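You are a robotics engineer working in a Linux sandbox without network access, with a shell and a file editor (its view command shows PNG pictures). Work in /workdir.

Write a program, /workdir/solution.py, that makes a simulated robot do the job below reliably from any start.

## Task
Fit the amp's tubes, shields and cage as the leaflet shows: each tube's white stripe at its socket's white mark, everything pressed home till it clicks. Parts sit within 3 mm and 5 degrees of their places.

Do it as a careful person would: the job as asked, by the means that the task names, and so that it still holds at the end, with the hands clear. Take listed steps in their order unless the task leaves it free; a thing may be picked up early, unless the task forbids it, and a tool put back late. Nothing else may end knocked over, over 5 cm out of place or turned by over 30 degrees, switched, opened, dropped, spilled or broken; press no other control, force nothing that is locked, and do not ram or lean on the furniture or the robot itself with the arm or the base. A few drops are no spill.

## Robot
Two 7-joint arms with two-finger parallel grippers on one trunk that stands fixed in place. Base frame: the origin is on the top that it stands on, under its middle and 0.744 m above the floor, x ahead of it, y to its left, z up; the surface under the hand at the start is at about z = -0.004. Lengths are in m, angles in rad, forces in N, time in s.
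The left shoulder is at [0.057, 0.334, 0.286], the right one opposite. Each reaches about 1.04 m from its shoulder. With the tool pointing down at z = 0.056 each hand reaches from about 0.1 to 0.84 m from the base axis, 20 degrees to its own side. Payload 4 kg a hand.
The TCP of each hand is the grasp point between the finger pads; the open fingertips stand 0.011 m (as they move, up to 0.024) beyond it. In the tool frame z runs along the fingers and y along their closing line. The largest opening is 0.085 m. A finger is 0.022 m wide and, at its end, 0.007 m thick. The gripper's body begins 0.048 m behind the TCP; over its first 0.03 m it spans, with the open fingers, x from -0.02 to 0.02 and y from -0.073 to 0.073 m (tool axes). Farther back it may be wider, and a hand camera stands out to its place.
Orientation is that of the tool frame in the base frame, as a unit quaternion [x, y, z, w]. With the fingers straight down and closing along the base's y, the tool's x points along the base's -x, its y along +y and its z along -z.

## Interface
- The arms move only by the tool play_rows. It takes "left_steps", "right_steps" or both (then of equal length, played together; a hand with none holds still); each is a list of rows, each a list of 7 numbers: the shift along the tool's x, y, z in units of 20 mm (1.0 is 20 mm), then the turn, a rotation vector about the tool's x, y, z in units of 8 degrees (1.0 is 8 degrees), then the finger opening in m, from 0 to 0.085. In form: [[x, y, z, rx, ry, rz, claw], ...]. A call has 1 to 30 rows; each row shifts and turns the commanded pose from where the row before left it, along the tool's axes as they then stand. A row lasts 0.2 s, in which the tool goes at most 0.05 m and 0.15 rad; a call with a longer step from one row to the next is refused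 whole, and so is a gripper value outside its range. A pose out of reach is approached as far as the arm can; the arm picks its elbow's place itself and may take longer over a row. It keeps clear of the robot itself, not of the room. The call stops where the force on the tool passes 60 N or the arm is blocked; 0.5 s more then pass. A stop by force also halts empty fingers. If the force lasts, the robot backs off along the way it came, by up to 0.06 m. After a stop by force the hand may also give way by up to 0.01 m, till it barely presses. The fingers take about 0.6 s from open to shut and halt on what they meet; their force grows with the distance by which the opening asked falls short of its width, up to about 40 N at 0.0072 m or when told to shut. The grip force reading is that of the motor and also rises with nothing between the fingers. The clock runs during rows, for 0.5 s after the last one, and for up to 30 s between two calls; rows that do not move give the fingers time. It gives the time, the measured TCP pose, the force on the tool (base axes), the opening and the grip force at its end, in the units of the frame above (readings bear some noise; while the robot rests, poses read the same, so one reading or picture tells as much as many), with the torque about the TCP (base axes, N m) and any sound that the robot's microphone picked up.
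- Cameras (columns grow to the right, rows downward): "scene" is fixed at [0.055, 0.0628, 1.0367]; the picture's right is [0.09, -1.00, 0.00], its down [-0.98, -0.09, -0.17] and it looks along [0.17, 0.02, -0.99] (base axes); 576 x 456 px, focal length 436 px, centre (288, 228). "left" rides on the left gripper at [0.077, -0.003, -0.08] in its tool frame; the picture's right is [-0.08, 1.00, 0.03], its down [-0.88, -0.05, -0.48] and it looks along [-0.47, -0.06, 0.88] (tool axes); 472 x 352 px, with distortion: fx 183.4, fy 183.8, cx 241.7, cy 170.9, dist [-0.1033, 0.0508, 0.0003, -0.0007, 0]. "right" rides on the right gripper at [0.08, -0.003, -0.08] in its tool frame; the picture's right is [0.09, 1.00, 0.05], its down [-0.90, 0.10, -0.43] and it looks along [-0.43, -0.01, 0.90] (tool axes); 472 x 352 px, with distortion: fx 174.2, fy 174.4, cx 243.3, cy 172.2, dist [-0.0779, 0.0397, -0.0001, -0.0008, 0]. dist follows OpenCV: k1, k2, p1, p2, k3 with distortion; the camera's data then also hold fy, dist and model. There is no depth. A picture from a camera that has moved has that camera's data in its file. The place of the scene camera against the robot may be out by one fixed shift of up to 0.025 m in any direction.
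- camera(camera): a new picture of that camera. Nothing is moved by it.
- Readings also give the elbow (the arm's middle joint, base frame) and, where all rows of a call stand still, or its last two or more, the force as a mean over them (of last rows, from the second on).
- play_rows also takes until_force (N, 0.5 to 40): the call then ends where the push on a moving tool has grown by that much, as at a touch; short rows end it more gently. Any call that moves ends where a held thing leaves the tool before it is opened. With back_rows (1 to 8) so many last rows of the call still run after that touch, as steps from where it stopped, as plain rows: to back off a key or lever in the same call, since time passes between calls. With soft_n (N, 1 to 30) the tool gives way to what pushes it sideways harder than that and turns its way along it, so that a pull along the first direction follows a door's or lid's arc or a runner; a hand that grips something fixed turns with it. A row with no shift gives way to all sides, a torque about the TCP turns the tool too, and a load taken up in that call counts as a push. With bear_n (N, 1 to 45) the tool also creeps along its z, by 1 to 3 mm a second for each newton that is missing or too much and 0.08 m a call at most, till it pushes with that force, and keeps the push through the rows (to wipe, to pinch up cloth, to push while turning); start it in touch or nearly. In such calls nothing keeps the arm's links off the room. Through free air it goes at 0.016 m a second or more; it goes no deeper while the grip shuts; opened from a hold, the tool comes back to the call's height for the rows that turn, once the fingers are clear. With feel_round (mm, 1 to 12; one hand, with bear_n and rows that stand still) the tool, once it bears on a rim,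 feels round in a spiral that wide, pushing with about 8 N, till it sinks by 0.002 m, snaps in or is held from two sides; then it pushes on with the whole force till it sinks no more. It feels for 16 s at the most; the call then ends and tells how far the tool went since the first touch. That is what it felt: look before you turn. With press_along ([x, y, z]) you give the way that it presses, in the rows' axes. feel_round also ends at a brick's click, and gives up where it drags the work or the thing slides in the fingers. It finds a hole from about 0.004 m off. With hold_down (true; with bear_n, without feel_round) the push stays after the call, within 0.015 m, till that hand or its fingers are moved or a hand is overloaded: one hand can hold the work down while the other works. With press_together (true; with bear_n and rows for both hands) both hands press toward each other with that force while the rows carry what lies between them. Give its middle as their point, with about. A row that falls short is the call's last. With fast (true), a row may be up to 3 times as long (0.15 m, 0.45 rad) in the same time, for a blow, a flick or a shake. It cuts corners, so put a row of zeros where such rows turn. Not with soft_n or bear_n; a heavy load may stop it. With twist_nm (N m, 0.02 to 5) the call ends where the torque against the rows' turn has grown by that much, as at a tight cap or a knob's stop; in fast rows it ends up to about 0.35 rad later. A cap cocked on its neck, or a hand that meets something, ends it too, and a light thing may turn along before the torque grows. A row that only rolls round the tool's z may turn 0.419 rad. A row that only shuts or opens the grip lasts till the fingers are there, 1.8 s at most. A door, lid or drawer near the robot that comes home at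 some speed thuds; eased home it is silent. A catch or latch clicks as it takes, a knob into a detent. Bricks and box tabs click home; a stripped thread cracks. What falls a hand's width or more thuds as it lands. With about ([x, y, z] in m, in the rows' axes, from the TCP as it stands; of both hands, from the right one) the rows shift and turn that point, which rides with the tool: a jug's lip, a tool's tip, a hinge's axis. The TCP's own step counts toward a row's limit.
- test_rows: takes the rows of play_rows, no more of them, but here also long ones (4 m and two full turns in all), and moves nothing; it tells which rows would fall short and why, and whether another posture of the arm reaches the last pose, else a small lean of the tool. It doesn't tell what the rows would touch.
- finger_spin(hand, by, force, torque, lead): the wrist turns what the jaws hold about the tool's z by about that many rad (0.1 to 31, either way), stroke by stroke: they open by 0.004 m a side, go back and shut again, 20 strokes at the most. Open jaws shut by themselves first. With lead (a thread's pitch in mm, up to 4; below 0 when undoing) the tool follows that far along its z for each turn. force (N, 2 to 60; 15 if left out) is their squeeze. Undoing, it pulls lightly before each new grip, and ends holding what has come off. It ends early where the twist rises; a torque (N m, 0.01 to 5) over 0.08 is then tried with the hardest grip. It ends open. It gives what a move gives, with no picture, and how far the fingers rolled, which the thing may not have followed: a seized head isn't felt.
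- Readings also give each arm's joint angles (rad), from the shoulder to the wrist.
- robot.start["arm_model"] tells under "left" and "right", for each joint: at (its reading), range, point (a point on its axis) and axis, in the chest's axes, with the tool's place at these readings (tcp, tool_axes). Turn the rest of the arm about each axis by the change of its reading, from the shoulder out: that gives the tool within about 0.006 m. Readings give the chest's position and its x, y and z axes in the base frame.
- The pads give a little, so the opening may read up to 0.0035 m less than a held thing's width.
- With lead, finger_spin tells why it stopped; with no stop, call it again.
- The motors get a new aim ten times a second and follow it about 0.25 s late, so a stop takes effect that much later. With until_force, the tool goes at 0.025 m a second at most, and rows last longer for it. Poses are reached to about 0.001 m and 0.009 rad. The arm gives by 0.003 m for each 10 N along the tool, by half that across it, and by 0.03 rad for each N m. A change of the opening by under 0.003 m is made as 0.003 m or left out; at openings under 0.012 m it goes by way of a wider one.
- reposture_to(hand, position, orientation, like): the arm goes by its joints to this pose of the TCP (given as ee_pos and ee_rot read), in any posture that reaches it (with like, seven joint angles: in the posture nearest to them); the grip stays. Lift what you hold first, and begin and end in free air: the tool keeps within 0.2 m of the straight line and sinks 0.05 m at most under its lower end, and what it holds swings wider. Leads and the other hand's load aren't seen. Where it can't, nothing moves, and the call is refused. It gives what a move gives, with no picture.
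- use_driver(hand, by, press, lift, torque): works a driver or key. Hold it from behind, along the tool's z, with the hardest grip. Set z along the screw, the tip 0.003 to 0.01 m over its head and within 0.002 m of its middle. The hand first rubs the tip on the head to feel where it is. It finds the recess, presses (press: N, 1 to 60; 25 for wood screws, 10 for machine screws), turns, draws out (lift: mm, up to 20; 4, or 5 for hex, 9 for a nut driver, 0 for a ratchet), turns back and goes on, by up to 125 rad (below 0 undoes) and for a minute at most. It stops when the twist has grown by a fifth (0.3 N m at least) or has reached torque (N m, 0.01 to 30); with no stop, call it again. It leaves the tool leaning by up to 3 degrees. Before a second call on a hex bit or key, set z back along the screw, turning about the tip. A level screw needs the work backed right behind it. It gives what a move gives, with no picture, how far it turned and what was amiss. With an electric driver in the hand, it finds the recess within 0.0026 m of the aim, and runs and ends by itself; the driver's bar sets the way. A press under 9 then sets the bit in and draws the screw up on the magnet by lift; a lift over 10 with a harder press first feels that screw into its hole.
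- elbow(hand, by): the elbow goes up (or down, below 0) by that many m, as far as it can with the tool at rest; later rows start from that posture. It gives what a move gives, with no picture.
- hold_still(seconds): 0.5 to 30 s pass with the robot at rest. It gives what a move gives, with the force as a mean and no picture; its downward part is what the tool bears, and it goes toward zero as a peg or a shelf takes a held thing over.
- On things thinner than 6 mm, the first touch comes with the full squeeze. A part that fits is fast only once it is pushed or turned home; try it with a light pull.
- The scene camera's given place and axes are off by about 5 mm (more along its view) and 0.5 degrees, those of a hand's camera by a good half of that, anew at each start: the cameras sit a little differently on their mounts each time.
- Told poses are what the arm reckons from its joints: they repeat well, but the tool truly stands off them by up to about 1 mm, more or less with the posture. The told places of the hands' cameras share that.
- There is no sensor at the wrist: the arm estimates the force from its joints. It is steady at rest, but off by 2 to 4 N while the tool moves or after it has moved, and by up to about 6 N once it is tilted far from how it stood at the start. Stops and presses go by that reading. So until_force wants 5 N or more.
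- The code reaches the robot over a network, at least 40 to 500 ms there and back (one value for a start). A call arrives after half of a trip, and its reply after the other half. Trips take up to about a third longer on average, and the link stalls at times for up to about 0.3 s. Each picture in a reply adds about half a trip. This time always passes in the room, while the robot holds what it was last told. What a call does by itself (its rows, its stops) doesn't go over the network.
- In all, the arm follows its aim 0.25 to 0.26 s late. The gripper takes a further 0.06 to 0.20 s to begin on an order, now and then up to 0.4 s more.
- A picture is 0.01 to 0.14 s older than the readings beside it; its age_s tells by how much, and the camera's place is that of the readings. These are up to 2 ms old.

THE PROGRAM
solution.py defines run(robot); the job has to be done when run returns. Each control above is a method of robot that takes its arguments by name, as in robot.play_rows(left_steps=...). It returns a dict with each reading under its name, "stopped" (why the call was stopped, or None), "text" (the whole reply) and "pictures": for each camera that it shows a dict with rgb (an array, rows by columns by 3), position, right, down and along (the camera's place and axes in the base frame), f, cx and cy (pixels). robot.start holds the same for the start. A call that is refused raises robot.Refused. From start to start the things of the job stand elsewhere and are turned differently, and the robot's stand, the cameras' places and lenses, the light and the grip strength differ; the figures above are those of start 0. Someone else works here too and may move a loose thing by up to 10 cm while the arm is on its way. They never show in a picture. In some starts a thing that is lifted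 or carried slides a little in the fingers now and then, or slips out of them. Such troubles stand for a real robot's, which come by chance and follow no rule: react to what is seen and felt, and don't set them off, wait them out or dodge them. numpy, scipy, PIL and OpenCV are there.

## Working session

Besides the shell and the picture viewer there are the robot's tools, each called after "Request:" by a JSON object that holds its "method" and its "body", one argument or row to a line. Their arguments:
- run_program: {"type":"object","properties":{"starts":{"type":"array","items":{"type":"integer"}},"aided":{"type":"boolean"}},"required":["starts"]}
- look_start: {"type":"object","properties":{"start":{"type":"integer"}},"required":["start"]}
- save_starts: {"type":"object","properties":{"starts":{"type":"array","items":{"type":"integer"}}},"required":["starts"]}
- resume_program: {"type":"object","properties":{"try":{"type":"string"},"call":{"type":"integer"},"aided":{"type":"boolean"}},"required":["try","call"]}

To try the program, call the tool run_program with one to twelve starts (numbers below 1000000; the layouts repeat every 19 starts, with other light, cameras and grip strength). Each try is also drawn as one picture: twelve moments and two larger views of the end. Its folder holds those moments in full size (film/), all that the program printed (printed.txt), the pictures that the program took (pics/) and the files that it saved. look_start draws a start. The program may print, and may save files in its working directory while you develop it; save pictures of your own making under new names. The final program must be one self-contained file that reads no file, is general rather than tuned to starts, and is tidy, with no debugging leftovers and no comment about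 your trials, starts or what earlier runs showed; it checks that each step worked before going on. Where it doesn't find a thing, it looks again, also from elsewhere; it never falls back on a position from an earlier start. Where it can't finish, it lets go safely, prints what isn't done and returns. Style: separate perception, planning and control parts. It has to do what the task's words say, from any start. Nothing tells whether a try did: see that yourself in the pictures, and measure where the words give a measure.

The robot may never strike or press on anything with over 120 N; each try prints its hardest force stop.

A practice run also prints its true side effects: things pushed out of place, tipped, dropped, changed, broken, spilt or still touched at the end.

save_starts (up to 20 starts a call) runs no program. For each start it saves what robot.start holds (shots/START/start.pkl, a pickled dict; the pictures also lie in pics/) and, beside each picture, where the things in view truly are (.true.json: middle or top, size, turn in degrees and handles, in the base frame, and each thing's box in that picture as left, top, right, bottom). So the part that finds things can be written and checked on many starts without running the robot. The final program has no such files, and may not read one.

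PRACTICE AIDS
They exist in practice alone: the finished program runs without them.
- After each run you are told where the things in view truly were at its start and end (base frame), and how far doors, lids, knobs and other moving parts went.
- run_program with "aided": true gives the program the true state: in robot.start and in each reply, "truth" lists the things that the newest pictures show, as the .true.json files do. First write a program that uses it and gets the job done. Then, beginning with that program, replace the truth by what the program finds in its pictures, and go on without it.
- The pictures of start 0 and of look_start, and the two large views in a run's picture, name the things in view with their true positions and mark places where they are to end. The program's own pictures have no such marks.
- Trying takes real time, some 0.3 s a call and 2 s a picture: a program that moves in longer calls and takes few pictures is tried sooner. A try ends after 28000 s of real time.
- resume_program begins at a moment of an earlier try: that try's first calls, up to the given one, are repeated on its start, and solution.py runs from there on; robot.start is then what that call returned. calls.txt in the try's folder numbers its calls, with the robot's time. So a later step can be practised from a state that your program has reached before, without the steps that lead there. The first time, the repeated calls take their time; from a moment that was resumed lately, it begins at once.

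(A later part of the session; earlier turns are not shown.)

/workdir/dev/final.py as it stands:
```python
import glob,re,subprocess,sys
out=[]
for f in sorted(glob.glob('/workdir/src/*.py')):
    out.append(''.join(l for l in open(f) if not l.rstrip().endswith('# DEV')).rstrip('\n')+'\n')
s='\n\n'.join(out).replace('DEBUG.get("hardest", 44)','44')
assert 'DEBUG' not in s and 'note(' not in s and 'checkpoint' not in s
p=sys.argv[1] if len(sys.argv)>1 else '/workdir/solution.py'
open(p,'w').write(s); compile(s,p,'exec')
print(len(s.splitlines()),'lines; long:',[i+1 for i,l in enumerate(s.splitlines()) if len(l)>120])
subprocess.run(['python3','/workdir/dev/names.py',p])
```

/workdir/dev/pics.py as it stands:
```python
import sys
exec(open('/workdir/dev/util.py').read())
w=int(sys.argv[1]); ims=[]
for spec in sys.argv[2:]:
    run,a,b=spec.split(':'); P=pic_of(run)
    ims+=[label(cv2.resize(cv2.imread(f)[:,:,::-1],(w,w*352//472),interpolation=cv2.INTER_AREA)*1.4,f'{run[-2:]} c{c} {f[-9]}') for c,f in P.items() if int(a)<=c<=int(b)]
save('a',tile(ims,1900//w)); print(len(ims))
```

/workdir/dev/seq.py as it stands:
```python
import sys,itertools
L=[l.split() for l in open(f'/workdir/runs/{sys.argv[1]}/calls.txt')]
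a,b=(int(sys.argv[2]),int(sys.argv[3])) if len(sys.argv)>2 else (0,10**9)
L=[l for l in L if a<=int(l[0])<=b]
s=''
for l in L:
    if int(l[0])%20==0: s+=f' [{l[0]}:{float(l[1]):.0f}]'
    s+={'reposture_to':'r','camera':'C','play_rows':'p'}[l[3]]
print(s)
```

View /workdir/v/a.png

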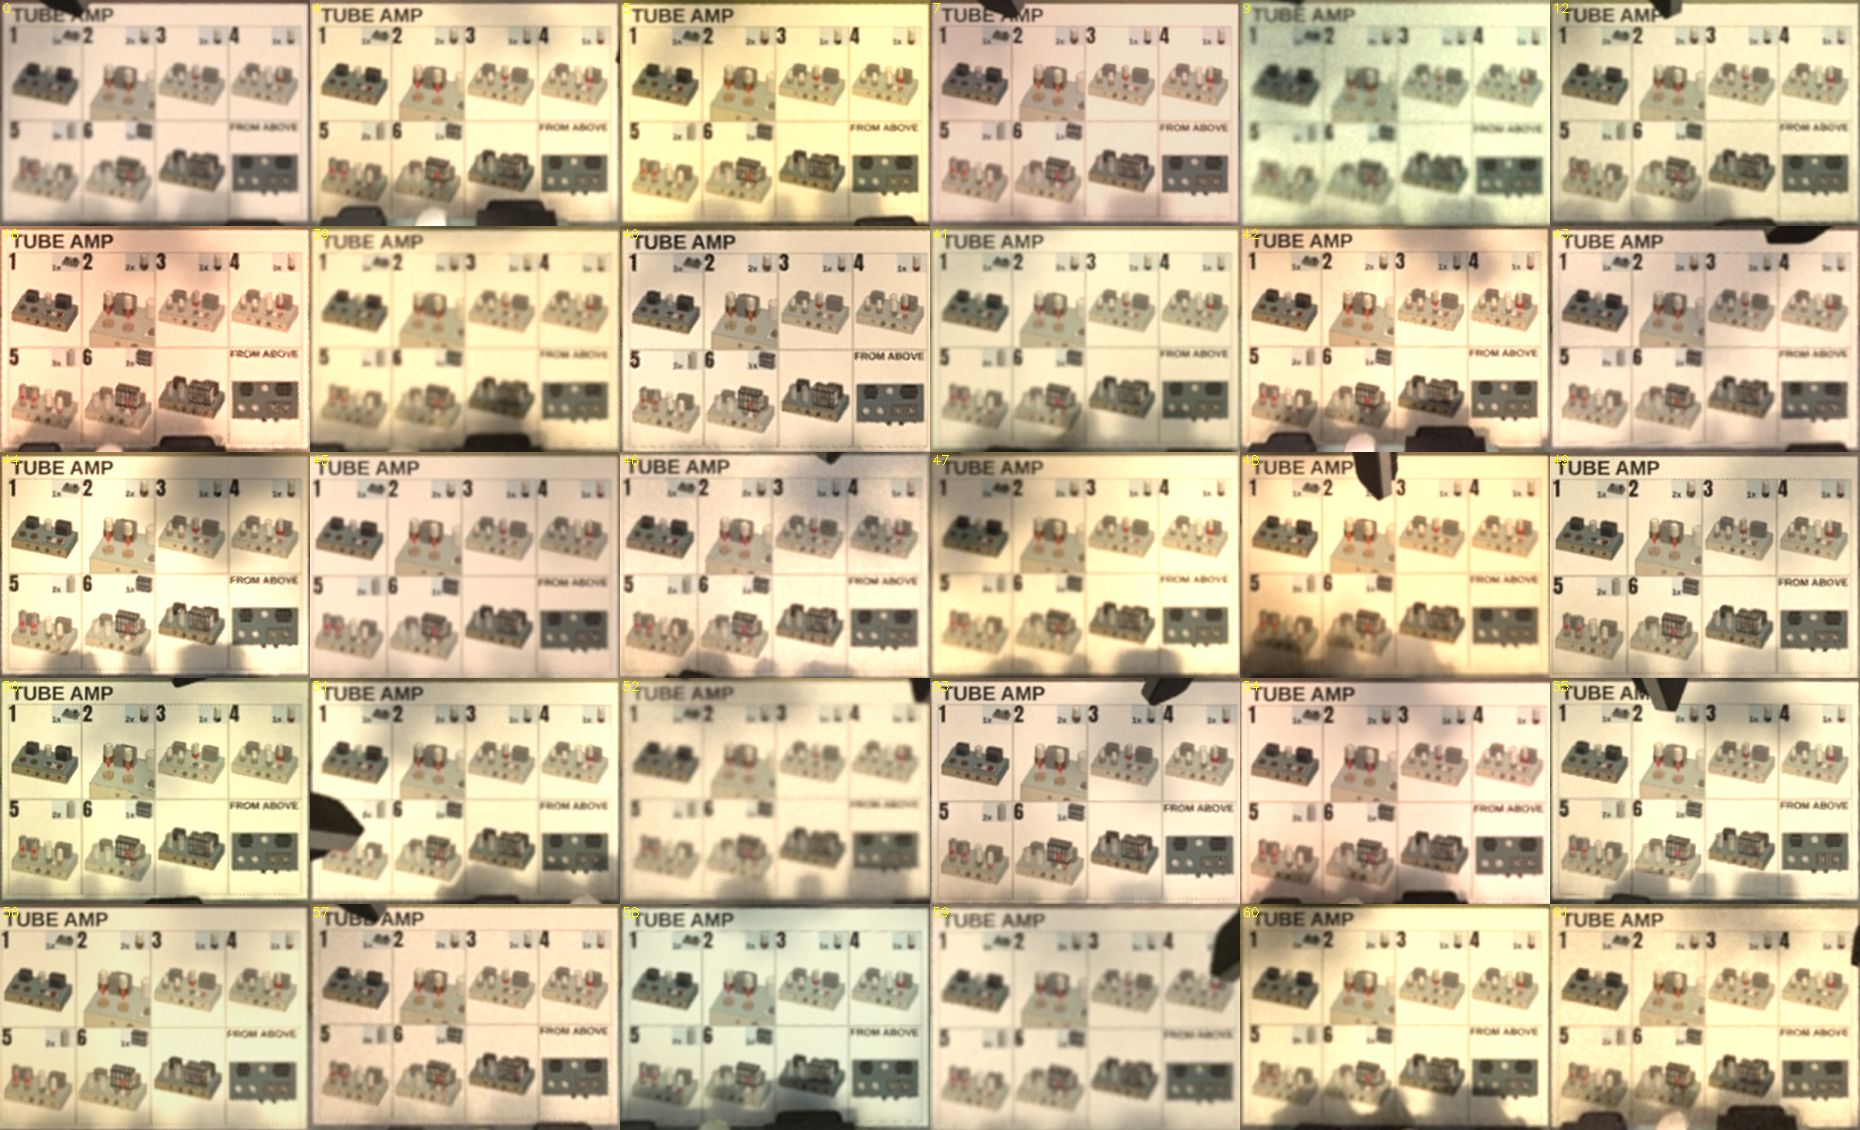

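```bash
cd /workdir && python3 dev/final.py && cp solution.py dev/final_041.py && python3 -c "import solution"
```

```text
undefined {}
unused {}
long []
3093 lines; long: []
```

Request:
{"method": "run_program", "body": {
  "starts": [94,95,96,97,98,99,100,101,102,103,104,105],
  "aided": false
}}

```text
start 94: the program ran to its end; ended at 2111 s after 999 calls; force stops 0; side effects: none; picture: runs/041_start94/film.png
truly, at the start (base frame, m): preamp tube middle [0.223, 0.215, 0.008], turned 86.0 degrees; preamp tube middle [0.464, 0.196, 0.008], turned -85.0 degrees; power tube middle [0.381, 0.253, 0.052], turned 55.0 degrees; rectifier tube middle [0.237, 0.106, 0.01], turned -30.0 degrees; tube shield middle [0.217, -0.161, 0.012], turned -89.0 degrees; tube shield middle [0.189, -0.325, 0.012], turned -10.0 degrees; tube cage middle [0.425, -0.34, 0.021], turned 83.0 degrees; amp chassis middle [0.364, 0.012, 0.062], turned -88.0 degrees; leaflet middle [0.624, 0.028, 0.115], turned -89.0 degrees; tube holder middle [0.349, 0.256, 0.004], turned -94.0 degrees; black tone knob middle [0.398, 0.373, 0.0], turned -77.0 degrees; black tone knob middle [0.287, 0.351, 0.0], turned -66.0 degrees; gold volume knob middle [0.339, 0.42, 0.0], turned -114.0 degrees
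truly, at the end (base frame, m): preamp tube middle [0.331, 0.127, 0.099], turned -88.0 degrees; preamp tube middle [0.333, 0.06, 0.099], turned -88.0 degrees; power tube middle [0.336, -0.026, 0.109], turned -88.0 degrees; rectifier tube middle [0.338, -0.091, 0.113], turned -88.0 degrees; tube shield middle [0.331, 0.127, 0.102], turned -11.0 degrees; tube shield middle [0.333, 0.06, 0.102], turned 67.0 degrees; tube cage middle [0.337, -0.058, 0.117], turned 92.0 degrees; soapbar pickup middle [0.282, 0.484, 0.006], turned -10.0 degrees; soapbar pickup middle [0.45, 0.51, 0.006], turned -42.0 degrees; tube holder middle [0.349, 0.257, 0.004], turned -74.0 degrees
Setback: the left arm was stopped: stopped (left hand): the held thing left the tool; the commanded pose is now the measured one.
The shield has slipped out of the left hand.
All parts have clicked home.

start 95: the program ran to its end; ended at 3112 s after 1447 calls; force stops 0; side effects: none; picture: runs/041_start95/film.png
truly, at the start (base frame, m): preamp tube middle [0.187, 0.227, 0.01], turned -36.0 degrees; preamp tube middle [0.475, 0.291, 0.01], turned 171.0 degrees; power tube middle [0.377, 0.221, 0.011], turned -110.0 degrees; rectifier tube middle [0.305, 0.272, 0.052], turned 63.0 degrees; tube shield middle [0.223, -0.033, 0.014], turned 39.0 degrees; tube shield middle [0.167, -0.234, 0.014], turned -9.0 degrees; tube cage middle [0.417, -0.272, 0.021], turned 111.0 degrees; black tone knob middle [0.437, 0.385, 0.004], turned -61.0 degrees; tube holder middle [0.332, 0.278, 0.007], turned -78.0 degrees; amp chassis middle [0.394, 0.014, 0.057], turned -90.0 degrees; leaflet middle [0.619, 0.025, 0.126], turned -90.0 degrees; gold volume knob middle [0.343, 0.424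, 0.004], turned -95.0 degrees; black tone knob middle [0.288, 0.412, 0.004], turned -110.0 degrees; soapbar pickup middle [0.307, 0.501, 0.011], turned 13.0 degrees; soapbar pickup middle [0.376, 0.541, 0.011], turned 41.0 degrees
truly, at the end (base frame, m): preamp tube middle [0.368, 0.116, 0.09], turned -90.0 degrees; preamp tube middle [0.368, 0.056, 0.09], turned -88.0 degrees; power tube middle [0.368, -0.019, 0.099], turned -90.0 degrees; rectifier tube middle [0.369, -0.076, 0.102], turned -90.0 degrees; tube shield middle [0.368, 0.116, 0.092], turned 69.0 degrees; tube shield middle [0.368, 0.056, 0.092], turned -75.0 degrees; tube cage middle [0.368, -0.048, 0.106], turned -90.0 degrees; gold volume knob middle [0.343, 0.424, 0.004], turned -95.0 degrees; black tone knob middle [0.437, 0.385, 0.004], turned -61.0 degrees; black tone knob middle [0.288, 0.412, 0.004], turned -110.0 degrees; soapbar pickup middle [0.307, 0.501, 0.011], turned 13.0 degrees; soapbar pickup middle [0.376, 0.541, 0.011], turned 41.0 degrees; tube holder middle [0.332, 0.278, 0.007], turned -78.0 degrees; gold volume knob middle [0.194, 0.417, 0.004], turned -122.0 degrees; soapbar pickup middle [0.176, 0.515, 0.011], turned -21.0 degrees; patch plug middle [0.254, -0.617, 0.003], turned -84.0 degrees
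Setback: the shield is not where it was expected.
Setback: lifting the shield was stopped: stopped in row 6 (left hand): the held thing left the tool; the commanded pose is now the measured one.
The shield has slipped out of the left hand.
Setback: the left arm refused a move: it found no way there; nothing moved.
Setback: the left arm refused a move: it found no way there; nothing moved.
Setback: the right arm was stopped: stopped (right hand): the held thing left the tool; the commanded pose is now the measured one.
The cage has slipped out of the right hand.
Setback: the cage does not go onto its seat.
All parts have clicked home.

start 96: the program ran to its end; ended at 1808 s after 774 calls; force stops 0; side effects: none; picture: runs/041_start96/film.png
truly, at the start (base frame, m): preamp tube middle [0.221, 0.229, 0.011], turned -82.0 degrees; preamp tube middle [0.537, 0.166, 0.011], turned -16.0 degrees; power tube middle [0.452, 0.203, 0.012], turned 45.0 degrees; rectifier tube middle [0.37, 0.189, 0.013], turned -80.0 degrees; tube shield middle [0.168, -0.172, 0.015], turned -83.0 degrees; tube shield middle [0.191, -0.298, 0.015], turned 30.0 degrees; tube cage middle [0.337, -0.325, 0.024], turned 167.0 degrees; tube holder middle [0.398, 0.124, 0.008], turned -87.0 degrees; black tone knob middle [0.495, 0.239, 0.004], turned -52.0 degrees; leaflet middle [0.569, -0.163, 0.119], turned -97.0 degrees; gold volume knob middle [0.364, 0.25, 0.004], turned -125.0 degrees; amp chassis middle [0.362, -0.094, 0.063], turned -96.0 degrees; black tone knob middle [0.34, 0.293, 0.004], turned -105.0 degrees; soapbar pickup middle [0.491, 0.354, 0.01], turned -50.0 degrees; soapbar pickup middle [0.407, 0.394, 0.01], turned -2.0 degrees; gold volume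 knob middle [0.231, 0.316, 0.004], turned -74.0 degrees
truly, at the end (base frame, m): preamp tube middle [0.339, -0.045, 0.099], turned -95.0 degrees; preamp tube middle [0.345, 0.02, 0.099], turned -95.0 degrees; power tube middle [0.331, -0.127, 0.108], turned -95.0 degrees; rectifier tube middle [0.324, -0.188, 0.111], turned -96.0 degrees; tube shield middle [0.345, 0.02, 0.101], turned 25.0 degrees; tube shield middle [0.339, -0.045, 0.101], turned 54.0 degrees; tube cage middle [0.327, -0.157, 0.116], turned -96.0 degrees; soapbar pickup middle [0.407, 0.394, 0.01], turned -2.0 degrees; soapbar pickup middle [0.295, 0.411, 0.01], turned -26.0 degrees; soapbar pickup middle [0.491, 0.354, 0.01], turned -50.0 degrees; black tone knob middle [0.34, 0.293, 0.004], turned -105.0 degrees; gold volume knob middle [0.364, 0.25, 0.004], turned -125.0 degrees; gold volume knob middle [0.231, 0.316, 0.004], turned -74.0 degrees; black tone knob middle [0.495, 0.239, 0.004], turned -52.0 degrees; leaflet middle [0.569, -0.163, 0.119], turned -97.0 degrees; amp chassis middle [0.362, -0.094, 0.063], turned -96.0 degrees
All parts have clicked home.

start 97: the program ran to its end; ended at 2282 s after 987 calls; force stops 0; side effects: none; picture: runs/041_start97/film.png
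truly, at the start (base frame, m): preamp tube middle [0.213, 0.35, 0.006], turned -90.0 degrees; preamp tube middle [0.47, 0.286, 0.036], turned -147.0 degrees; power tube middle [0.413, 0.295, 0.045], turned 178.0 degrees; rectifier tube middle [0.528, 0.277, 0.049], turned -3.0 degrees; tube shield middle [0.105, -0.12, 0.01], turned 60.0 degrees; tube shield middle [0.112, -0.212, 0.01], turned 39.0 degrees; tube cage middle [0.376, -0.154, 0.017], turned 19.0 degrees; amp chassis middle [0.39, 0.076, 0.054], turned -96.0 degrees; tube holder middle [0.442, 0.291, 0.002], turned -99.0 degrees; black tone knob middle [0.541, 0.433, 0.0], turned -52.0 degrees; gold volume knob middle [0.483, 0.461, 0.0], turned -51.0 degrees; leaflet middle [0.64, 0.05, 0.117], turned -96.0 degrees; black tone knob middle [0.35, 0.499, 0.0], turned -72.0 degrees; soapbar pickup middle [0.412, 0.534, 0.006], turned 3.0 degrees; soapbar pickup middle [0.512, 0.56, 0.006], turned -34.0 degrees; gold volume knob middle [0.258, 0.489, 0.0], turned -89.0 degrees
truly, at the end (base frame, m): preamp tube middle [0.368, 0.123, 0.088], turned -96.0 degrees; preamp tube middle [0.375, 0.184, 0.088], turned -95.0 degrees; power tube middle [0.359, 0.046, 0.097], turned -95.0 degrees; rectifier tube middle [0.353, -0.012, 0.1], turned -95.0 degrees; tube shield middle [0.375, 0.184, 0.09], turned -6.0 degrees; tube shield middle [0.368, 0.123, 0.09], turned -6.0 degrees; tube cage middle [0.356, 0.017, 0.104], turned -97.0 degrees; black tone knob middle [0.35, 0.499, 0.0], turned -72.0 degrees; gold volume knob middle [0.483, 0.461, 0.0], turned -51.0 degrees; tube holder middle [0.442, 0.291, 0.002], turned -99.0 degrees; soapbar pickup middle [0.412, 0.534, 0.006], turned 3.0 degrees; gold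 volume knob middle [0.258, 0.489, 0.0], turned -89.0 degrees; black tone knob middle [0.541, 0.433, 0.0], turned -52.0 degrees; soapbar pickup middle [0.301, 0.576, 0.006], turned -20.0 degrees; soapbar pickup middle [0.512, 0.56, 0.006], turned -34.0 degrees
All parts have clicked home.

start 98: the program ran to its end; ended at 1988 s after 863 calls; force stops 0; side effects: none; picture: runs/041_start98/film.png
truly, at the start (base frame, m): preamp tube middle [0.184, 0.128, 0.01], turned -79.0 degrees; preamp tube middle [0.424, 0.236, 0.01], turned -73.0 degrees; power tube middle [0.381, 0.271, 0.012], turned -47.0 degrees; rectifier tube middle [0.324, 0.177, 0.058], turned -28.0 degrees; tube shield middle [0.144, -0.128, 0.015], turned 147.0 degrees; tube shield middle [0.215, -0.327, 0.015], turned -125.0 degrees; tube cage middle [0.402, -0.381, 0.023], turned 18.0 degrees; leaflet middle [0.611, -0.088, 0.121], turned -98.0 degrees; amp chassis middle [0.379, -0.069, 0.064], turned -101.0 degrees; tube holder middle [0.356, 0.176, 0.007], turned -92.0 degrees; gold volume knob middle [0.276, 0.285, 0.003], turned -40.0 degrees; gold volume knob middle [0.398, 0.329, 0.003], turned -87.0 degrees
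truly, at the end (base frame, m): preamp tube middle [0.359, -0.015, 0.102], turned -100.0 degrees; preamp tube middle [0.371, 0.052, 0.102], turned -101.0 degrees; power tube middle [0.343, -0.1, 0.112], turned -100.0 degrees; rectifier tube middle [0.331, -0.164, 0.116], turned -100.0 degrees; tube shield middle [0.371, 0.052, 0.105], turned -43.0 degrees; tube shield middle [0.359, -0.015, 0.105], turned -130.0 degrees; tube cage middle [0.337, -0.132, 0.12], turned -100.0 degrees; soapbar pickup middle [0.413, 0.407, 0.009], turned -1.0 degrees; black tone knob middle [0.341, 0.364, 0.003], turned -143.0 degrees; gold volume knob middle [0.398, 0.329, 0.003], turned -87.0 degrees; soapbar pickup middle [0.276, 0.436, 0.009], turned -61.0 degrees; soapbar pickup middle [0.504, 0.429, 0.009], turned -10.0 degrees; black tone knob middle [0.513, 0.337, 0.003], turned -105.0 degrees; gold volume knob middle [0.276, 0.285, 0.003], turned -40.0 degrees; tube holder middle [0.356, 0.176, 0.007], turned -92.0 degrees
All parts have clicked home.

start 99: the program ran to its end; ended at 3286 s after 1294 calls; force stops 0; side effects: none; picture: runs/041_start99/film.png
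truly, at the start (base frame, m): preamp tube middle [0.224, 0.273, 0.012], turned -112.0 degrees; preamp tube middle [0.533, 0.214, 0.012], turned 101.0 degrees; power tube middle [0.421, 0.165, 0.013], turned 68.0 degrees; rectifier tube middle [0.289, 0.221, 0.056], turned -160.0 degrees; tube shield middle [0.104, -0.105, 0.016], turned -74.0 degrees; tube shield middle [0.112, -0.221, 0.016], turned 95.0 degrees; tube cage middle [0.336, -0.278, 0.024], turned 51.0 degrees; gold volume knob middle [0.402, 0.286, 0.005], turned -63.0 degrees; tube holder middle [0.319, 0.219, 0.008], turned -94.0 degrees; leaflet middle [0.554, -0.071, 0.129], turned -95.0 degrees; black tone knob middle [0.476, 0.333, 0.005], turned -123.0 degrees; amp chassis middle [0.348, -0.033, 0.061], turned -95.0 degrees; black tone knob middle [0.347, 0.364, 0.005], turned -92.0 degrees; soapbar pickup middle [0.451, 0.422, 0.012], turned -13.0 degrees; gold volume knob middle [0.296, 0.393, 0.005], turned -104.0 degrees; soapbar pickup middle [0.362, 0.46, 0.012], turned 4.0 degrees
truly, at the end (base frame, m): preamp tube middle [0.325, 0.014, 0.096], turned -95.0 degrees; preamp tube middle [0.33, 0.076, 0.096], turned -97.0 degrees; power tube middle [0.317, -0.065, 0.105], turned -95.0 degrees; rectifier tube middle [0.312, -0.125, 0.109], turned -97.0 degrees; tube shield middle [0.33, 0.076, 0.098], turned -119.0 degrees; tube shield middle [0.325, 0.014, 0.098], turned -175.0 degrees; tube cage middle [0.315, -0.095, 0.113], turned -96.0 degrees; soapbar pickup middle [0.362, 0.46, 0.012], turned 4.0 degrees; soapbar pickup middle [0.451, 0.422, 0.012], turned -13.0 degrees; black tone knob middle [0.347, 0.364, 0.005], turned -92.0 degrees; gold volume knob middle [0.296, 0.393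, 0.005], turned -104.0 degrees; gold volume knob middle [0.402, 0.286, 0.005], turned -63.0 degrees; black tone knob middle [0.476, 0.333, 0.005], turned -123.0 degrees; soapbar pickup middle [0.232, 0.463, 0.012], turned -18.0 degrees; tube holder middle [0.337, 0.216, 0.008], turned -84.0 degrees
Setback: lifting the preamp tube was stopped: stopped in row 6 (left hand): the held thing left the tool; the commanded pose is now the measured one.
The preamp tube has slipped out of the left hand.
Setback: the left arm was stopped: stopped (left hand): the held thing left the tool; the commanded pose is now the measured one.
The shield has slipped out of the left hand.
Setback: the shield is held by the wrong end.
Setback: the shield is not seen in the hand.
The shield has slipped out of the left hand.
Setback: the right arm was stopped: stopped (right hand): the held thing left the tool; the commanded pose is now the measured one.
The shield has slipped out of the right hand.
Setback: the right hand can't get at the cage.
All parts have clicked home.

start 100: the program ran to its end; ended at 2242 s after 1036 calls; force stops 0; side effects: none; picture: runs/041_start100/film.png
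truly, at the start (base frame, m): preamp tube middle [0.166, 0.313, 0.008], turned -167.0 degrees; preamp tube middle [0.424, 0.369, 0.008], turned 90.0 degrees; power tube middle [0.395, 0.288, 0.048], turned 27.0 degrees; rectifier tube middle [0.309, 0.247, 0.01], turned -100.0 degrees; tube shield middle [0.183, -0.004, 0.012], turned -162.0 degrees; tube shield middle [0.257, -0.221, 0.012], turned -85.0 degrees; tube cage middle [0.409, -0.272, 0.02], turned -64.0 degrees; tube holder middle [0.366, 0.293, 0.004], turned -100.0 degrees; amp chassis middle [0.36, 0.007, 0.057], turned -92.0 degrees; leaflet middle [0.594, 0.017, 0.123], turned -94.0 degrees; black tone knob middle [0.408, 0.412, 0.001], turned -106.0 degrees; gold volume knob middle [0.344, 0.41, 0.001], turned -86.0 degrees; soapbar pickup middle [0.483, 0.473, 0.007], turned -31.0 degrees; black tone knob middle [0.301, 0.379, 0.001], turned -72.0 degrees; soapbar pickup middle [0.354, 0.518, 0.007], turned 8.0 degrees; soapbar pickup middle [0.254, 0.498, 0.007], turned 12.0 degrees
truly, at the end (base frame, m): preamp tube middle [0.333, 0.053, 0.092], turned -91.0 degrees; preamp tube middle [0.335, 0.115, 0.092], turned -91.0 degrees; power tube middle [0.331, -0.026, 0.101], turned -91.0 degrees; rectifier tube middle [0.329, -0.086, 0.104], turned -93.0 degrees; tube shield middle [0.335, 0.115, 0.094], turned -32.0 degrees; tube shield middle [0.333, 0.053, 0.094], turned -32.0 degrees; tube cage middle [0.33, -0.056, 0.108], turned 88.0 degrees; black tone knob middle [0.408, 0.412, 0.001], turned -106.0 degrees; gold volume knob middle [0.344, 0.41, 0.001], turned -86.0 degrees; tube holder middle [0.368, 0.311, 0.004], turned -100.0 degrees; black tone knob middle [0.301, 0.379,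 0.001], turned -72.0 degrees; soapbar pickup middle [0.354, 0.518, 0.007], turned 8.0 degrees; soapbar pickup middle [0.483, 0.473, 0.007], turned -31.0 degrees; soapbar pickup middle [0.254, 0.498, 0.007], turned 12.0 degrees; gold volume knob middle [0.202, 0.464, 0.001], turned -50.0 degrees
Setback: the right arm refused a move: it found no way there; nothing moved.
Setback: the cage did not click home.
All parts have clicked home.

start 101: the program ran to its end; ended at 2012 s after 916 calls; force stops 0; side effects: none; picture: runs/041_start101/film.png
truly, at the start (base frame, m): preamp tube middle [0.137, 0.168, 0.014], turned -90.0 degrees; preamp tube middle [0.469, 0.252, 0.014], turned 57.0 degrees; power tube middle [0.389, 0.256, 0.015], turned 62.0 degrees; rectifier tube middle [0.279, 0.266, 0.015], turned -102.0 degrees; tube shield middle [0.189, -0.158, 0.018], turned 126.0 degrees; tube shield middle [0.042, -0.198, 0.018], turned 33.0 degrees; tube cage middle [0.373, -0.345, 0.026], turned 58.0 degrees; tube holder middle [0.345, 0.186, 0.01], turned -84.0 degrees; leaflet middle [0.597, -0.017, 0.127], turned -86.0 degrees; amp chassis middle [0.351, -0.03, 0.066], turned -86.0 degrees; black tone knob middle [0.434, 0.336, 0.007], turned -137.0 degrees; gold volume knob middle [0.331, 0.329, 0.007], turned -113.0 degrees; soapbar pickup middle [0.403, 0.437, 0.014], turned 49.0 degrees; black tone knob middle [0.215, 0.354, 0.007], turned -127.0 degrees; soapbar pickup middle [0.286, 0.455, 0.014], turned 29.0 degrees
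truly, at the end (base frame, m): preamp tube middle [0.313, 0.08, 0.103], turned -86.0 degrees; preamp tube middle [0.318, 0.014, 0.103], turned -86.0 degrees; power tube middle [0.324, -0.069, 0.112], turned -86.0 degrees; rectifier tube middle [0.329, -0.132, 0.116], turned -86.0 degrees; tube shield middle [0.313, 0.08, 0.105], turned 109.0 degrees; tube shield middle [0.318, 0.014, 0.105], turned -86.0 degrees; tube cage middle [0.327, -0.1, 0.12], turned 95.0 degrees; soapbar pickup middle [0.286, 0.455, 0.014], turned 29.0 degrees; black tone knob middle [0.434, 0.336, 0.007], turned -137.0 degrees; gold volume knob middle [0.331, 0.329, 0.007], turned -113.0 degrees; black tone knob middle [0.215, 0.354, 0.007], turned -127.0 degrees; soapbar pickup middle [0.189, 0.423, 0.014], turned -59.0 degrees; tube holder middle [0.345, 0.186, 0.01], turned -84.0 degrees; gold volume knob middle [0.154, 0.348, 0.007], turned -60.0 degrees
Setback: the right hand can't get at the power tube.
Setback: the right arm was stopped: stopped (right hand): the held thing left the tool; the commanded pose is now the measured one.
The shield has slipped out of the right hand.
All parts have clicked home.

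start 102: the program ran to its end; ended at 2043 s after 932 calls; force stops 0; side effects: none; picture: runs/041_start102/film.png
truly, at the start (base frame, m): preamp tube middle [0.244, 0.267, 0.006], turned -106.0 degrees; preamp tube middle [0.474, 0.295, 0.006], turned -100.0 degrees; power tube middle [0.307, 0.197, 0.048], turned -11.0 degrees; rectifier tube middle [0.367, 0.305, 0.007], turned 104.0 degrees; tube shield middle [0.144, -0.082, 0.01], turned 34.0 degrees; tube shield middle [0.109, -0.218, 0.01], turned 175.0 degrees; tube cage middle [0.335, -0.296, 0.018], turned 42.0 degrees; leaflet middle [0.6, -0.039, 0.13], turned -93.0 degrees; amp chassis middle [0.349, -0.024, 0.057], turned -93.0 degrees; tube holder middle [0.277, 0.201, 0.002], turned -97.0 degrees; black tone knob middle [0.475, 0.359, -0.001], turned -130.0 degrees; gold volume knob middle [0.364, 0.356, -0.001], turned -93.0 degrees; black tone knob middle [0.288, 0.339, -0.001], turned -122.0 degrees; soapbar pickup middle [0.447, 0.422, 0.004], turned -44.0 degrees
truly, at the end (base frame, m): preamp tube middle [0.324, 0.024, 0.093], turned -93.0 degrees; power tube middle [0.319, -0.059, 0.103], turned -94.0 degrees; rectifier tube middle [0.315, -0.12, 0.106], turned -93.0 degrees; tube shield middle [0.324, 0.024, 0.096], turned 93.0 degrees; tube shield middle [0.328, 0.089, 0.096], turned 27.0 degrees; tube cage middle [0.317, -0.089, 0.111], turned 87.0 degrees; soapbar pickup middle [0.34, 0.434, 0.004], turned -5.0 degrees; soapbar pickup middle [0.447, 0.422, 0.004], turned -44.0 degrees; gold volume knob middle [0.364, 0.356, -0.001], turned -93.0 degrees; black tone knob middle [0.475, 0.359, -0.001], turned -130.0 degrees; black tone knob middle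 [0.288, 0.339, -0.001], turned -122.0 degrees; gold volume knob middle [0.259, 0.389, -0.001], turned -139.0 degrees; soapbar pickup middle [0.24, 0.449, 0.004], turned -54.0 degrees; tube holder middle [0.276, 0.201, 0.002], turned -97.0 degrees
Setback: the rectifier has slid in the fingers.
Setback: the right arm was stopped: stopped (right hand): the held thing left the tool; the commanded pose is now the measured one.
The shield has slipped out of the right hand.
All parts have clicked home.

start 103: the program ran to its end; ended at 2211 s after 935 calls; force stops 0; side effects: none; picture: runs/041_start103/film.png
truly, at the start (base frame, m): preamp tube middle [0.189, 0.246, 0.011], turned 155.0 degrees; preamp tube middle [0.476, 0.263, 0.011], turned -40.0 degrees; power tube middle [0.304, 0.248, 0.05], turned -11.0 degrees; rectifier tube middle [0.36, 0.249, 0.053], turned 55.0 degrees; tube shield middle [0.183, -0.176, 0.015], turned -117.0 degrees; tube shield middle [0.207, -0.265, 0.015], turned -161.0 degrees; tube cage middle [0.44, -0.325, 0.023], turned 175.0 degrees; black tone knob middle [0.446, 0.387, 0.006], turned -45.0 degrees; tube holder middle [0.332, 0.249, 0.008], turned -88.0 degrees; leaflet middle [0.602, 0.021, 0.132], turned -88.0 degrees; gold volume knob middle [0.332, 0.36, 0.006], turned -77.0 degrees; amp chassis middle [0.361, 0.02, 0.058], turned -101.0 degrees; black tone knob middle [0.257, 0.351, 0.006], turned -105.0 degrees; soapbar pickup middle [0.318, 0.462, 0.012], turned 13.0 degrees; soapbar pickup middle [0.411, 0.509, 0.012], turned -19.0 degrees
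truly, at the end (base frame, m): preamp tube middle [0.344, 0.067, 0.091], turned -102.0 degrees; preamp tube middle [0.356, 0.124, 0.091], turned -102.0 degrees; power tube middle [0.33, -0.007, 0.099], turned -102.0 degrees; rectifier tube middle [0.319, -0.062, 0.102], turned -102.0 degrees; tube shield middle [0.356, 0.124, 0.093], turned 0.0 degrees; tube shield middle [0.344, 0.067, 0.093], turned -147.0 degrees; tube cage middle [0.324, -0.034, 0.106], turned -101.0 degrees; soapbar pickup middle [0.318, 0.462, 0.012], turned 13.0 degrees; gold volume knob middle [0.332, 0.36, 0.006], turned -77.0 degrees; black tone knob middle [0.446, 0.387, 0.006], turned -45.0 degrees; soapbar pickup middle [0.411, 0.509, 0.012], turned -19.0 degrees; black tone knob middle [0.257, 0.351, 0.006], turned -105.0 degrees; tube holder middle [0.332, 0.249, 0.008], turned -88.0 degrees; soapbar pickup middle [0.205, 0.482, 0.012], turned 45.0 degrees; gold volume knob middle [0.165, 0.409, 0.006], turned -142.0 degrees
Setback: lifting the shield was stopped: stopped in row 6 (right hand): the held thing left the tool; the commanded pose is now the measured one.
The shield has slipped out of the right hand.
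Setback: lifting the shield was stopped: stopped in row 6 (right hand): the held thing left the tool; the commanded pose is now the measured one.
The shield has slipped out of the right hand.
All parts have clicked home.

start 104: the program ran to its end; ended at 2006 s after 892 calls; force stops 0; side effects: none; picture: runs/041_start104/film.png
truly, at the start (base frame, m): preamp tube middle [0.244, 0.245, 0.012], turned -5.0 degrees; preamp tube middle [0.488, 0.264, 0.012], turned -128.0 degrees; power tube middle [0.388, 0.294, 0.013], turned 69.0 degrees; rectifier tube middle [0.314, 0.194, 0.014], turned 106.0 degrees; tube shield middle [0.16, -0.181, 0.017], turned -105.0 degrees; tube shield middle [0.275, -0.209, 0.017], turned 98.0 degrees; tube cage middle [0.407, -0.286, 0.024], turned 164.0 degrees; amp chassis middle [0.37, 0.003, 0.062], turned -96.0 degrees; leaflet middle [0.617, -0.014, 0.126], turned -96.0 degrees; tube holder middle [0.383, 0.241, 0.009], turned -103.0 degrees; black tone knob middle [0.492, 0.322, 0.005], turned -117.0 degrees; gold volume knob middle [0.413, 0.368, 0.005], turned -105.0 degrees; black tone knob middle [0.349, 0.398, 0.005], turned -106.0 degrees; soapbar pickup middle [0.509, 0.445, 0.012], turned -4.0 degrees; soapbar pickup middle [0.41, 0.467, 0.012], turned 2.0 degrees
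truly, at the end (base frame, m): power tube middle [0.339, -0.029, 0.106], turned -96.0 degrees; rectifier tube middle [0.332, -0.088, 0.11], turned -96.0 degrees; tube shield middle [0.347, 0.051, 0.1], turned -36.0 degrees; tube shield middle [0.354, 0.114, 0.1], turned -6.0 degrees; tube cage middle [0.335, -0.058, 0.114], turned 83.0 degrees; soapbar pickup middle [0.41, 0.467, 0.012], turned 2.0 degrees; black tone knob middle [0.349, 0.398, 0.005], turned -106.0 degrees; gold volume knob middle [0.413, 0.368, 0.005], turned -105.0 degrees; soapbar pickup middle [0.324, 0.482, 0.012], turned -2.0 degrees; soapbar pickup middle [0.509, 0.445, 0.012], turned -4.0 degrees; black tone knob middle [0.492, 0.322, 0.005], turned -117.0 degrees; tube holder middle [0.366, 0.246, 0.009], turned -113.0 degrees; gold volume knob middle [0.222, 0.432, 0.005], turned -74.0 degrees
All parts have clicked home.

start 105: the program ran to its end; ended at 3604 s after 1524 calls; force stops 0; side effects: gb tone1 was pushed out of place; picture: runs/041_start105/film.png
truly, at the start (base frame, m): preamp tube middle [0.371, 0.164, 0.009], turned 87.0 degrees; power tube middle [0.271, 0.291, 0.01], turned 83.0 degrees; rectifier tube middle [0.19, 0.254, 0.01], turned 104.0 degrees; tube shield middle [0.185, -0.2, 0.013], turned -115.0 degrees; tube shield middle [0.205, -0.339, 0.013], turned -7.0 degrees; tube cage middle [0.344, -0.279, 0.02], turned 166.0 degrees; leaflet middle [0.534, -0.057, 0.127], turned -85.0 degrees; amp chassis middle [0.312, -0.006, 0.058], turned -88.0 degrees; tube holder middle [0.241, 0.221, 0.005], turned -73.0 degrees; black tone knob middle [0.384, 0.374, 0.002], turned -99.0 degrees; gold volume knob middle [0.291, 0.338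, 0.002], turned -126.0 degrees; black tone knob middle [0.243, 0.363, 0.002], turned -65.0 degrees
truly, at the end (base frame, m): power tube middle [0.286, -0.041, 0.102], turned -88.0 degrees; rectifier tube middle [0.288, -0.101, 0.105], turned -88.0 degrees; tube shield middle [0.281, 0.101, 0.095], turned -28.0 degrees; tube shield middle [0.283, 0.038, 0.095], turned 152.0 degrees; tube cage middle [0.287, -0.071, 0.109], turned 92.0 degrees; soapbar pickup middle [0.397, 0.471, 0.007], turned -37.0 degrees; soapbar pickup middle [0.27, 0.456, 0.007], turned 13.0 degrees; gold volume knob middle [0.291, 0.338, 0.002], turned -126.0 degrees; black tone knob middle [0.243, 0.363, 0.002], turned -65.0 degrees; gold volume knob middle [0.174, 0.382, 0.002], turned -101.0 degrees; soapbar pickup middle [0.172, 0.491, 0.007], turned -1.0 degrees; tube holder middle [0.219, 0.198, 0.005], turned -64.0 degrees
Setback: the preamp tube is not where it was expected.
Setback: there is no room to grasp the preamp tube.
Setback: there is no room to grasp the preamp tube.
Setback: there is no room to grasp the preamp tube.
Setback: there is no room to grasp the preamp tube.
Setback: there is no room to grasp the preamp tube.
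Setback: there is no room to grasp the preamp tube.
Setback: the left arm was stopped: stopped (left hand): the held thing left the tool; the commanded pose is now the measured one.
All parts have clicked home.
```

```bash
cd /workdir; python3 dev/seq.py 041_start105 0 900
```

```text
rrrCrCrCrrCrCrCrrCr [20:66]CrrCrCrrCrrrrrCrrCrC [40:113]rrCrrCrrCrrCrCrrCrrC [60:169]rCrrCrrrCrrCrrCrCrCr [80:213]rCrCrrCrrCrCrrCrrCrC [100:252]rCrCrrCrCrCrCrCrCrrp [120:345]rrrCpppppprrCrrrCCrr [140:385]CCppppppprprrrrrrCpC [160:428]pCpCpCpCpCpCpCrCrrrr [180:461]CrCCppCppppppppppprp [200:492]rrprCrCrCrrCrCrCrrCp [220:540]rCpppppprrCrCrrCrCrp [240:593]prCrCrrCrrCrCrCrCrrC [260:633]rrCrCrCrrCrCrrCrrCrC [280:664]rrCrrCrrCrCrCrrCrCrC [300:740]rCrCrrrCrrCrpprCrCrr [320:786]CrrCrrCrCrCrrCrrCrCr [340:820]CrrCrCrCrCrCrCrrCrrC [360:848]rCrCrrCrCrCrrCrrCrrr [380:924]CrrCrpprrCrrCrCrrCrC [400:976]rCrCrrCrrCrCrCrrCrCr [420:1006]rCrrCrCrCrrCrrCrCrCr [440:1047]rCrCrCrCrCrrCrrCrCrr [460:1106]CrrrCrrCrrCrCrCrrCrC [480:1150]rCrrCrrCrCrCrrCrCrCr [500:1177]CrrCrCrCrCrrCrrrCrrr [520:1257]CrpprCrrCrrCrrCrCrrC [540:1297]rrrCrrCrrCrCrCrrCrCr [560:1330]CrCrCrCrrCrrCrCrCrrC [580:1374]rCrCrCrCrrCrrrCrpprC [600:1466]rrCrrCrrCrrCrCrCrrCr [620:1498]rCrCrCrrrCrCrrCrrCrC [640:1542]rCrCrCrCrCrrCrCrCrCr [660:1626]rCrrrCrrCrrpprCrrCrC [680:1674]rrCrCrCrCrrCrrCrCrCr [700:1712]rCrCrrCrrCrCrrCrrCrC [720:1750]rCrCrrrCrCrCrCrCrrrC [740:1832]rrCrpprCrCrrCrrCrrCr [760:1872]CrCrrCrrCrCrCrrCrCrC [780:1916]rCrCrCrrCrrCrCrCrrCr [800:1947]CrCrCrrCrrrCrrCrprrr [820:2035]ppppppprrrrrCrrCrrrC [840:2078]rrCrprrrppppppprrrrC [860:2127]rrCrrrCrrCprCppppppp [880:2180]rCrrpprCrrCrCrCrCrCr [900:2209]C
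```

View /workdir/runs/041_start105/film.png

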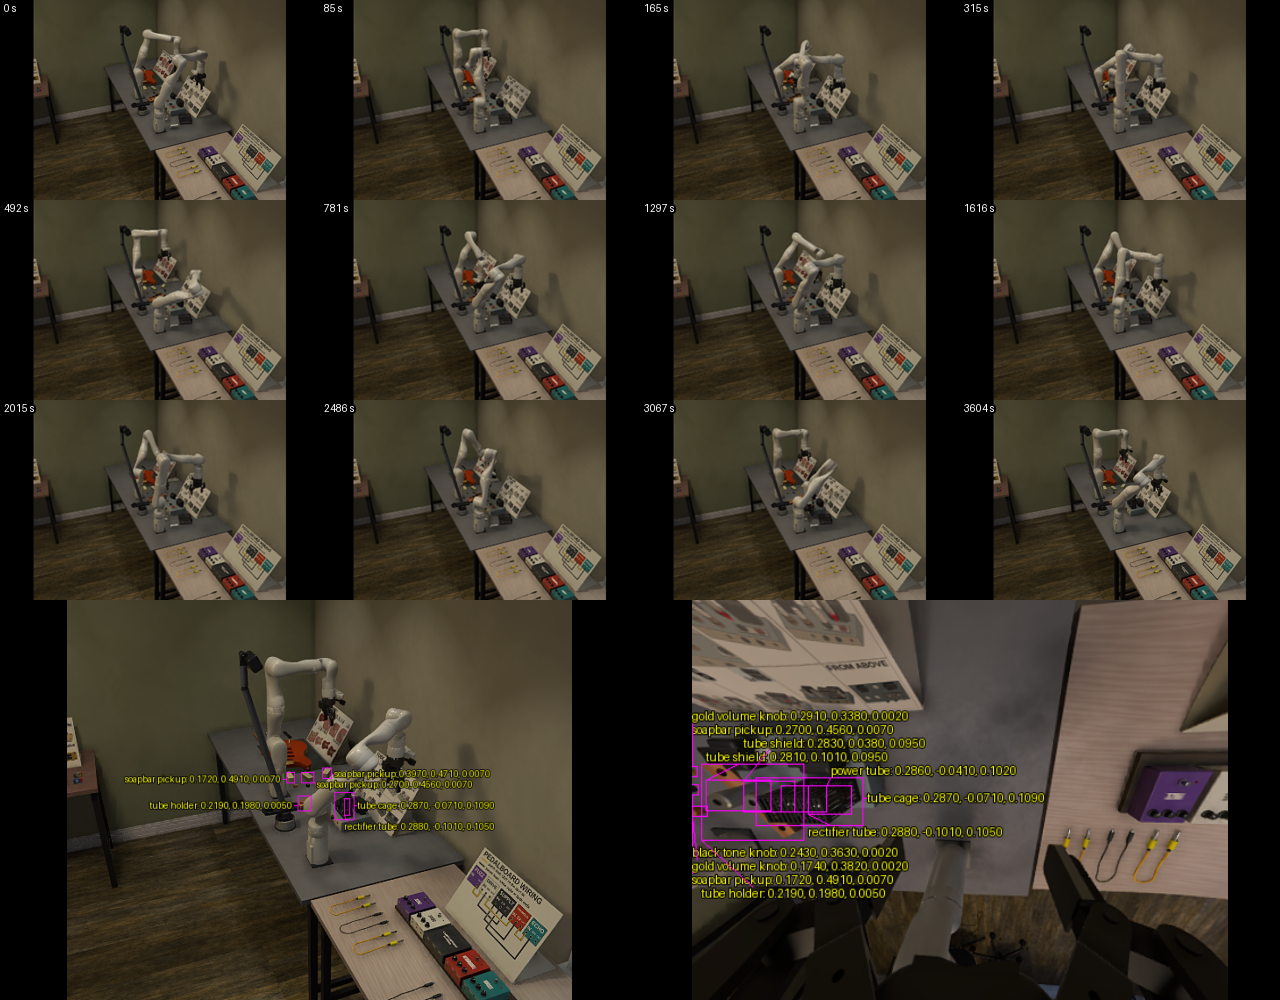

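Request:
{"method": "save_starts", "body": {
  "starts": [95,99,100,105]
}}

```text
shots/95: start.pkl, pics/000_scene.true.json, pics/000_right.true.json, pics/000_left.true.json
shots/99: start.pkl, pics/000_scene.true.json, pics/000_right.true.json, pics/000_left.true.json
shots/100: start.pkl, pics/000_scene.true.json, pics/000_right.true.json, pics/000_left.true.json
shots/105: start.pkl, pics/000_scene.true.json, pics/000_right.true.json, pics/000_left.true.json
```

```bash
cd /workdir && python3 dev/pics.py 470 041_start105:210:213 041_start105:221:238 041_start105:300:312 041_start105:806:816 041_start105:830:842 041_start105:858:872
```

```text
23
```

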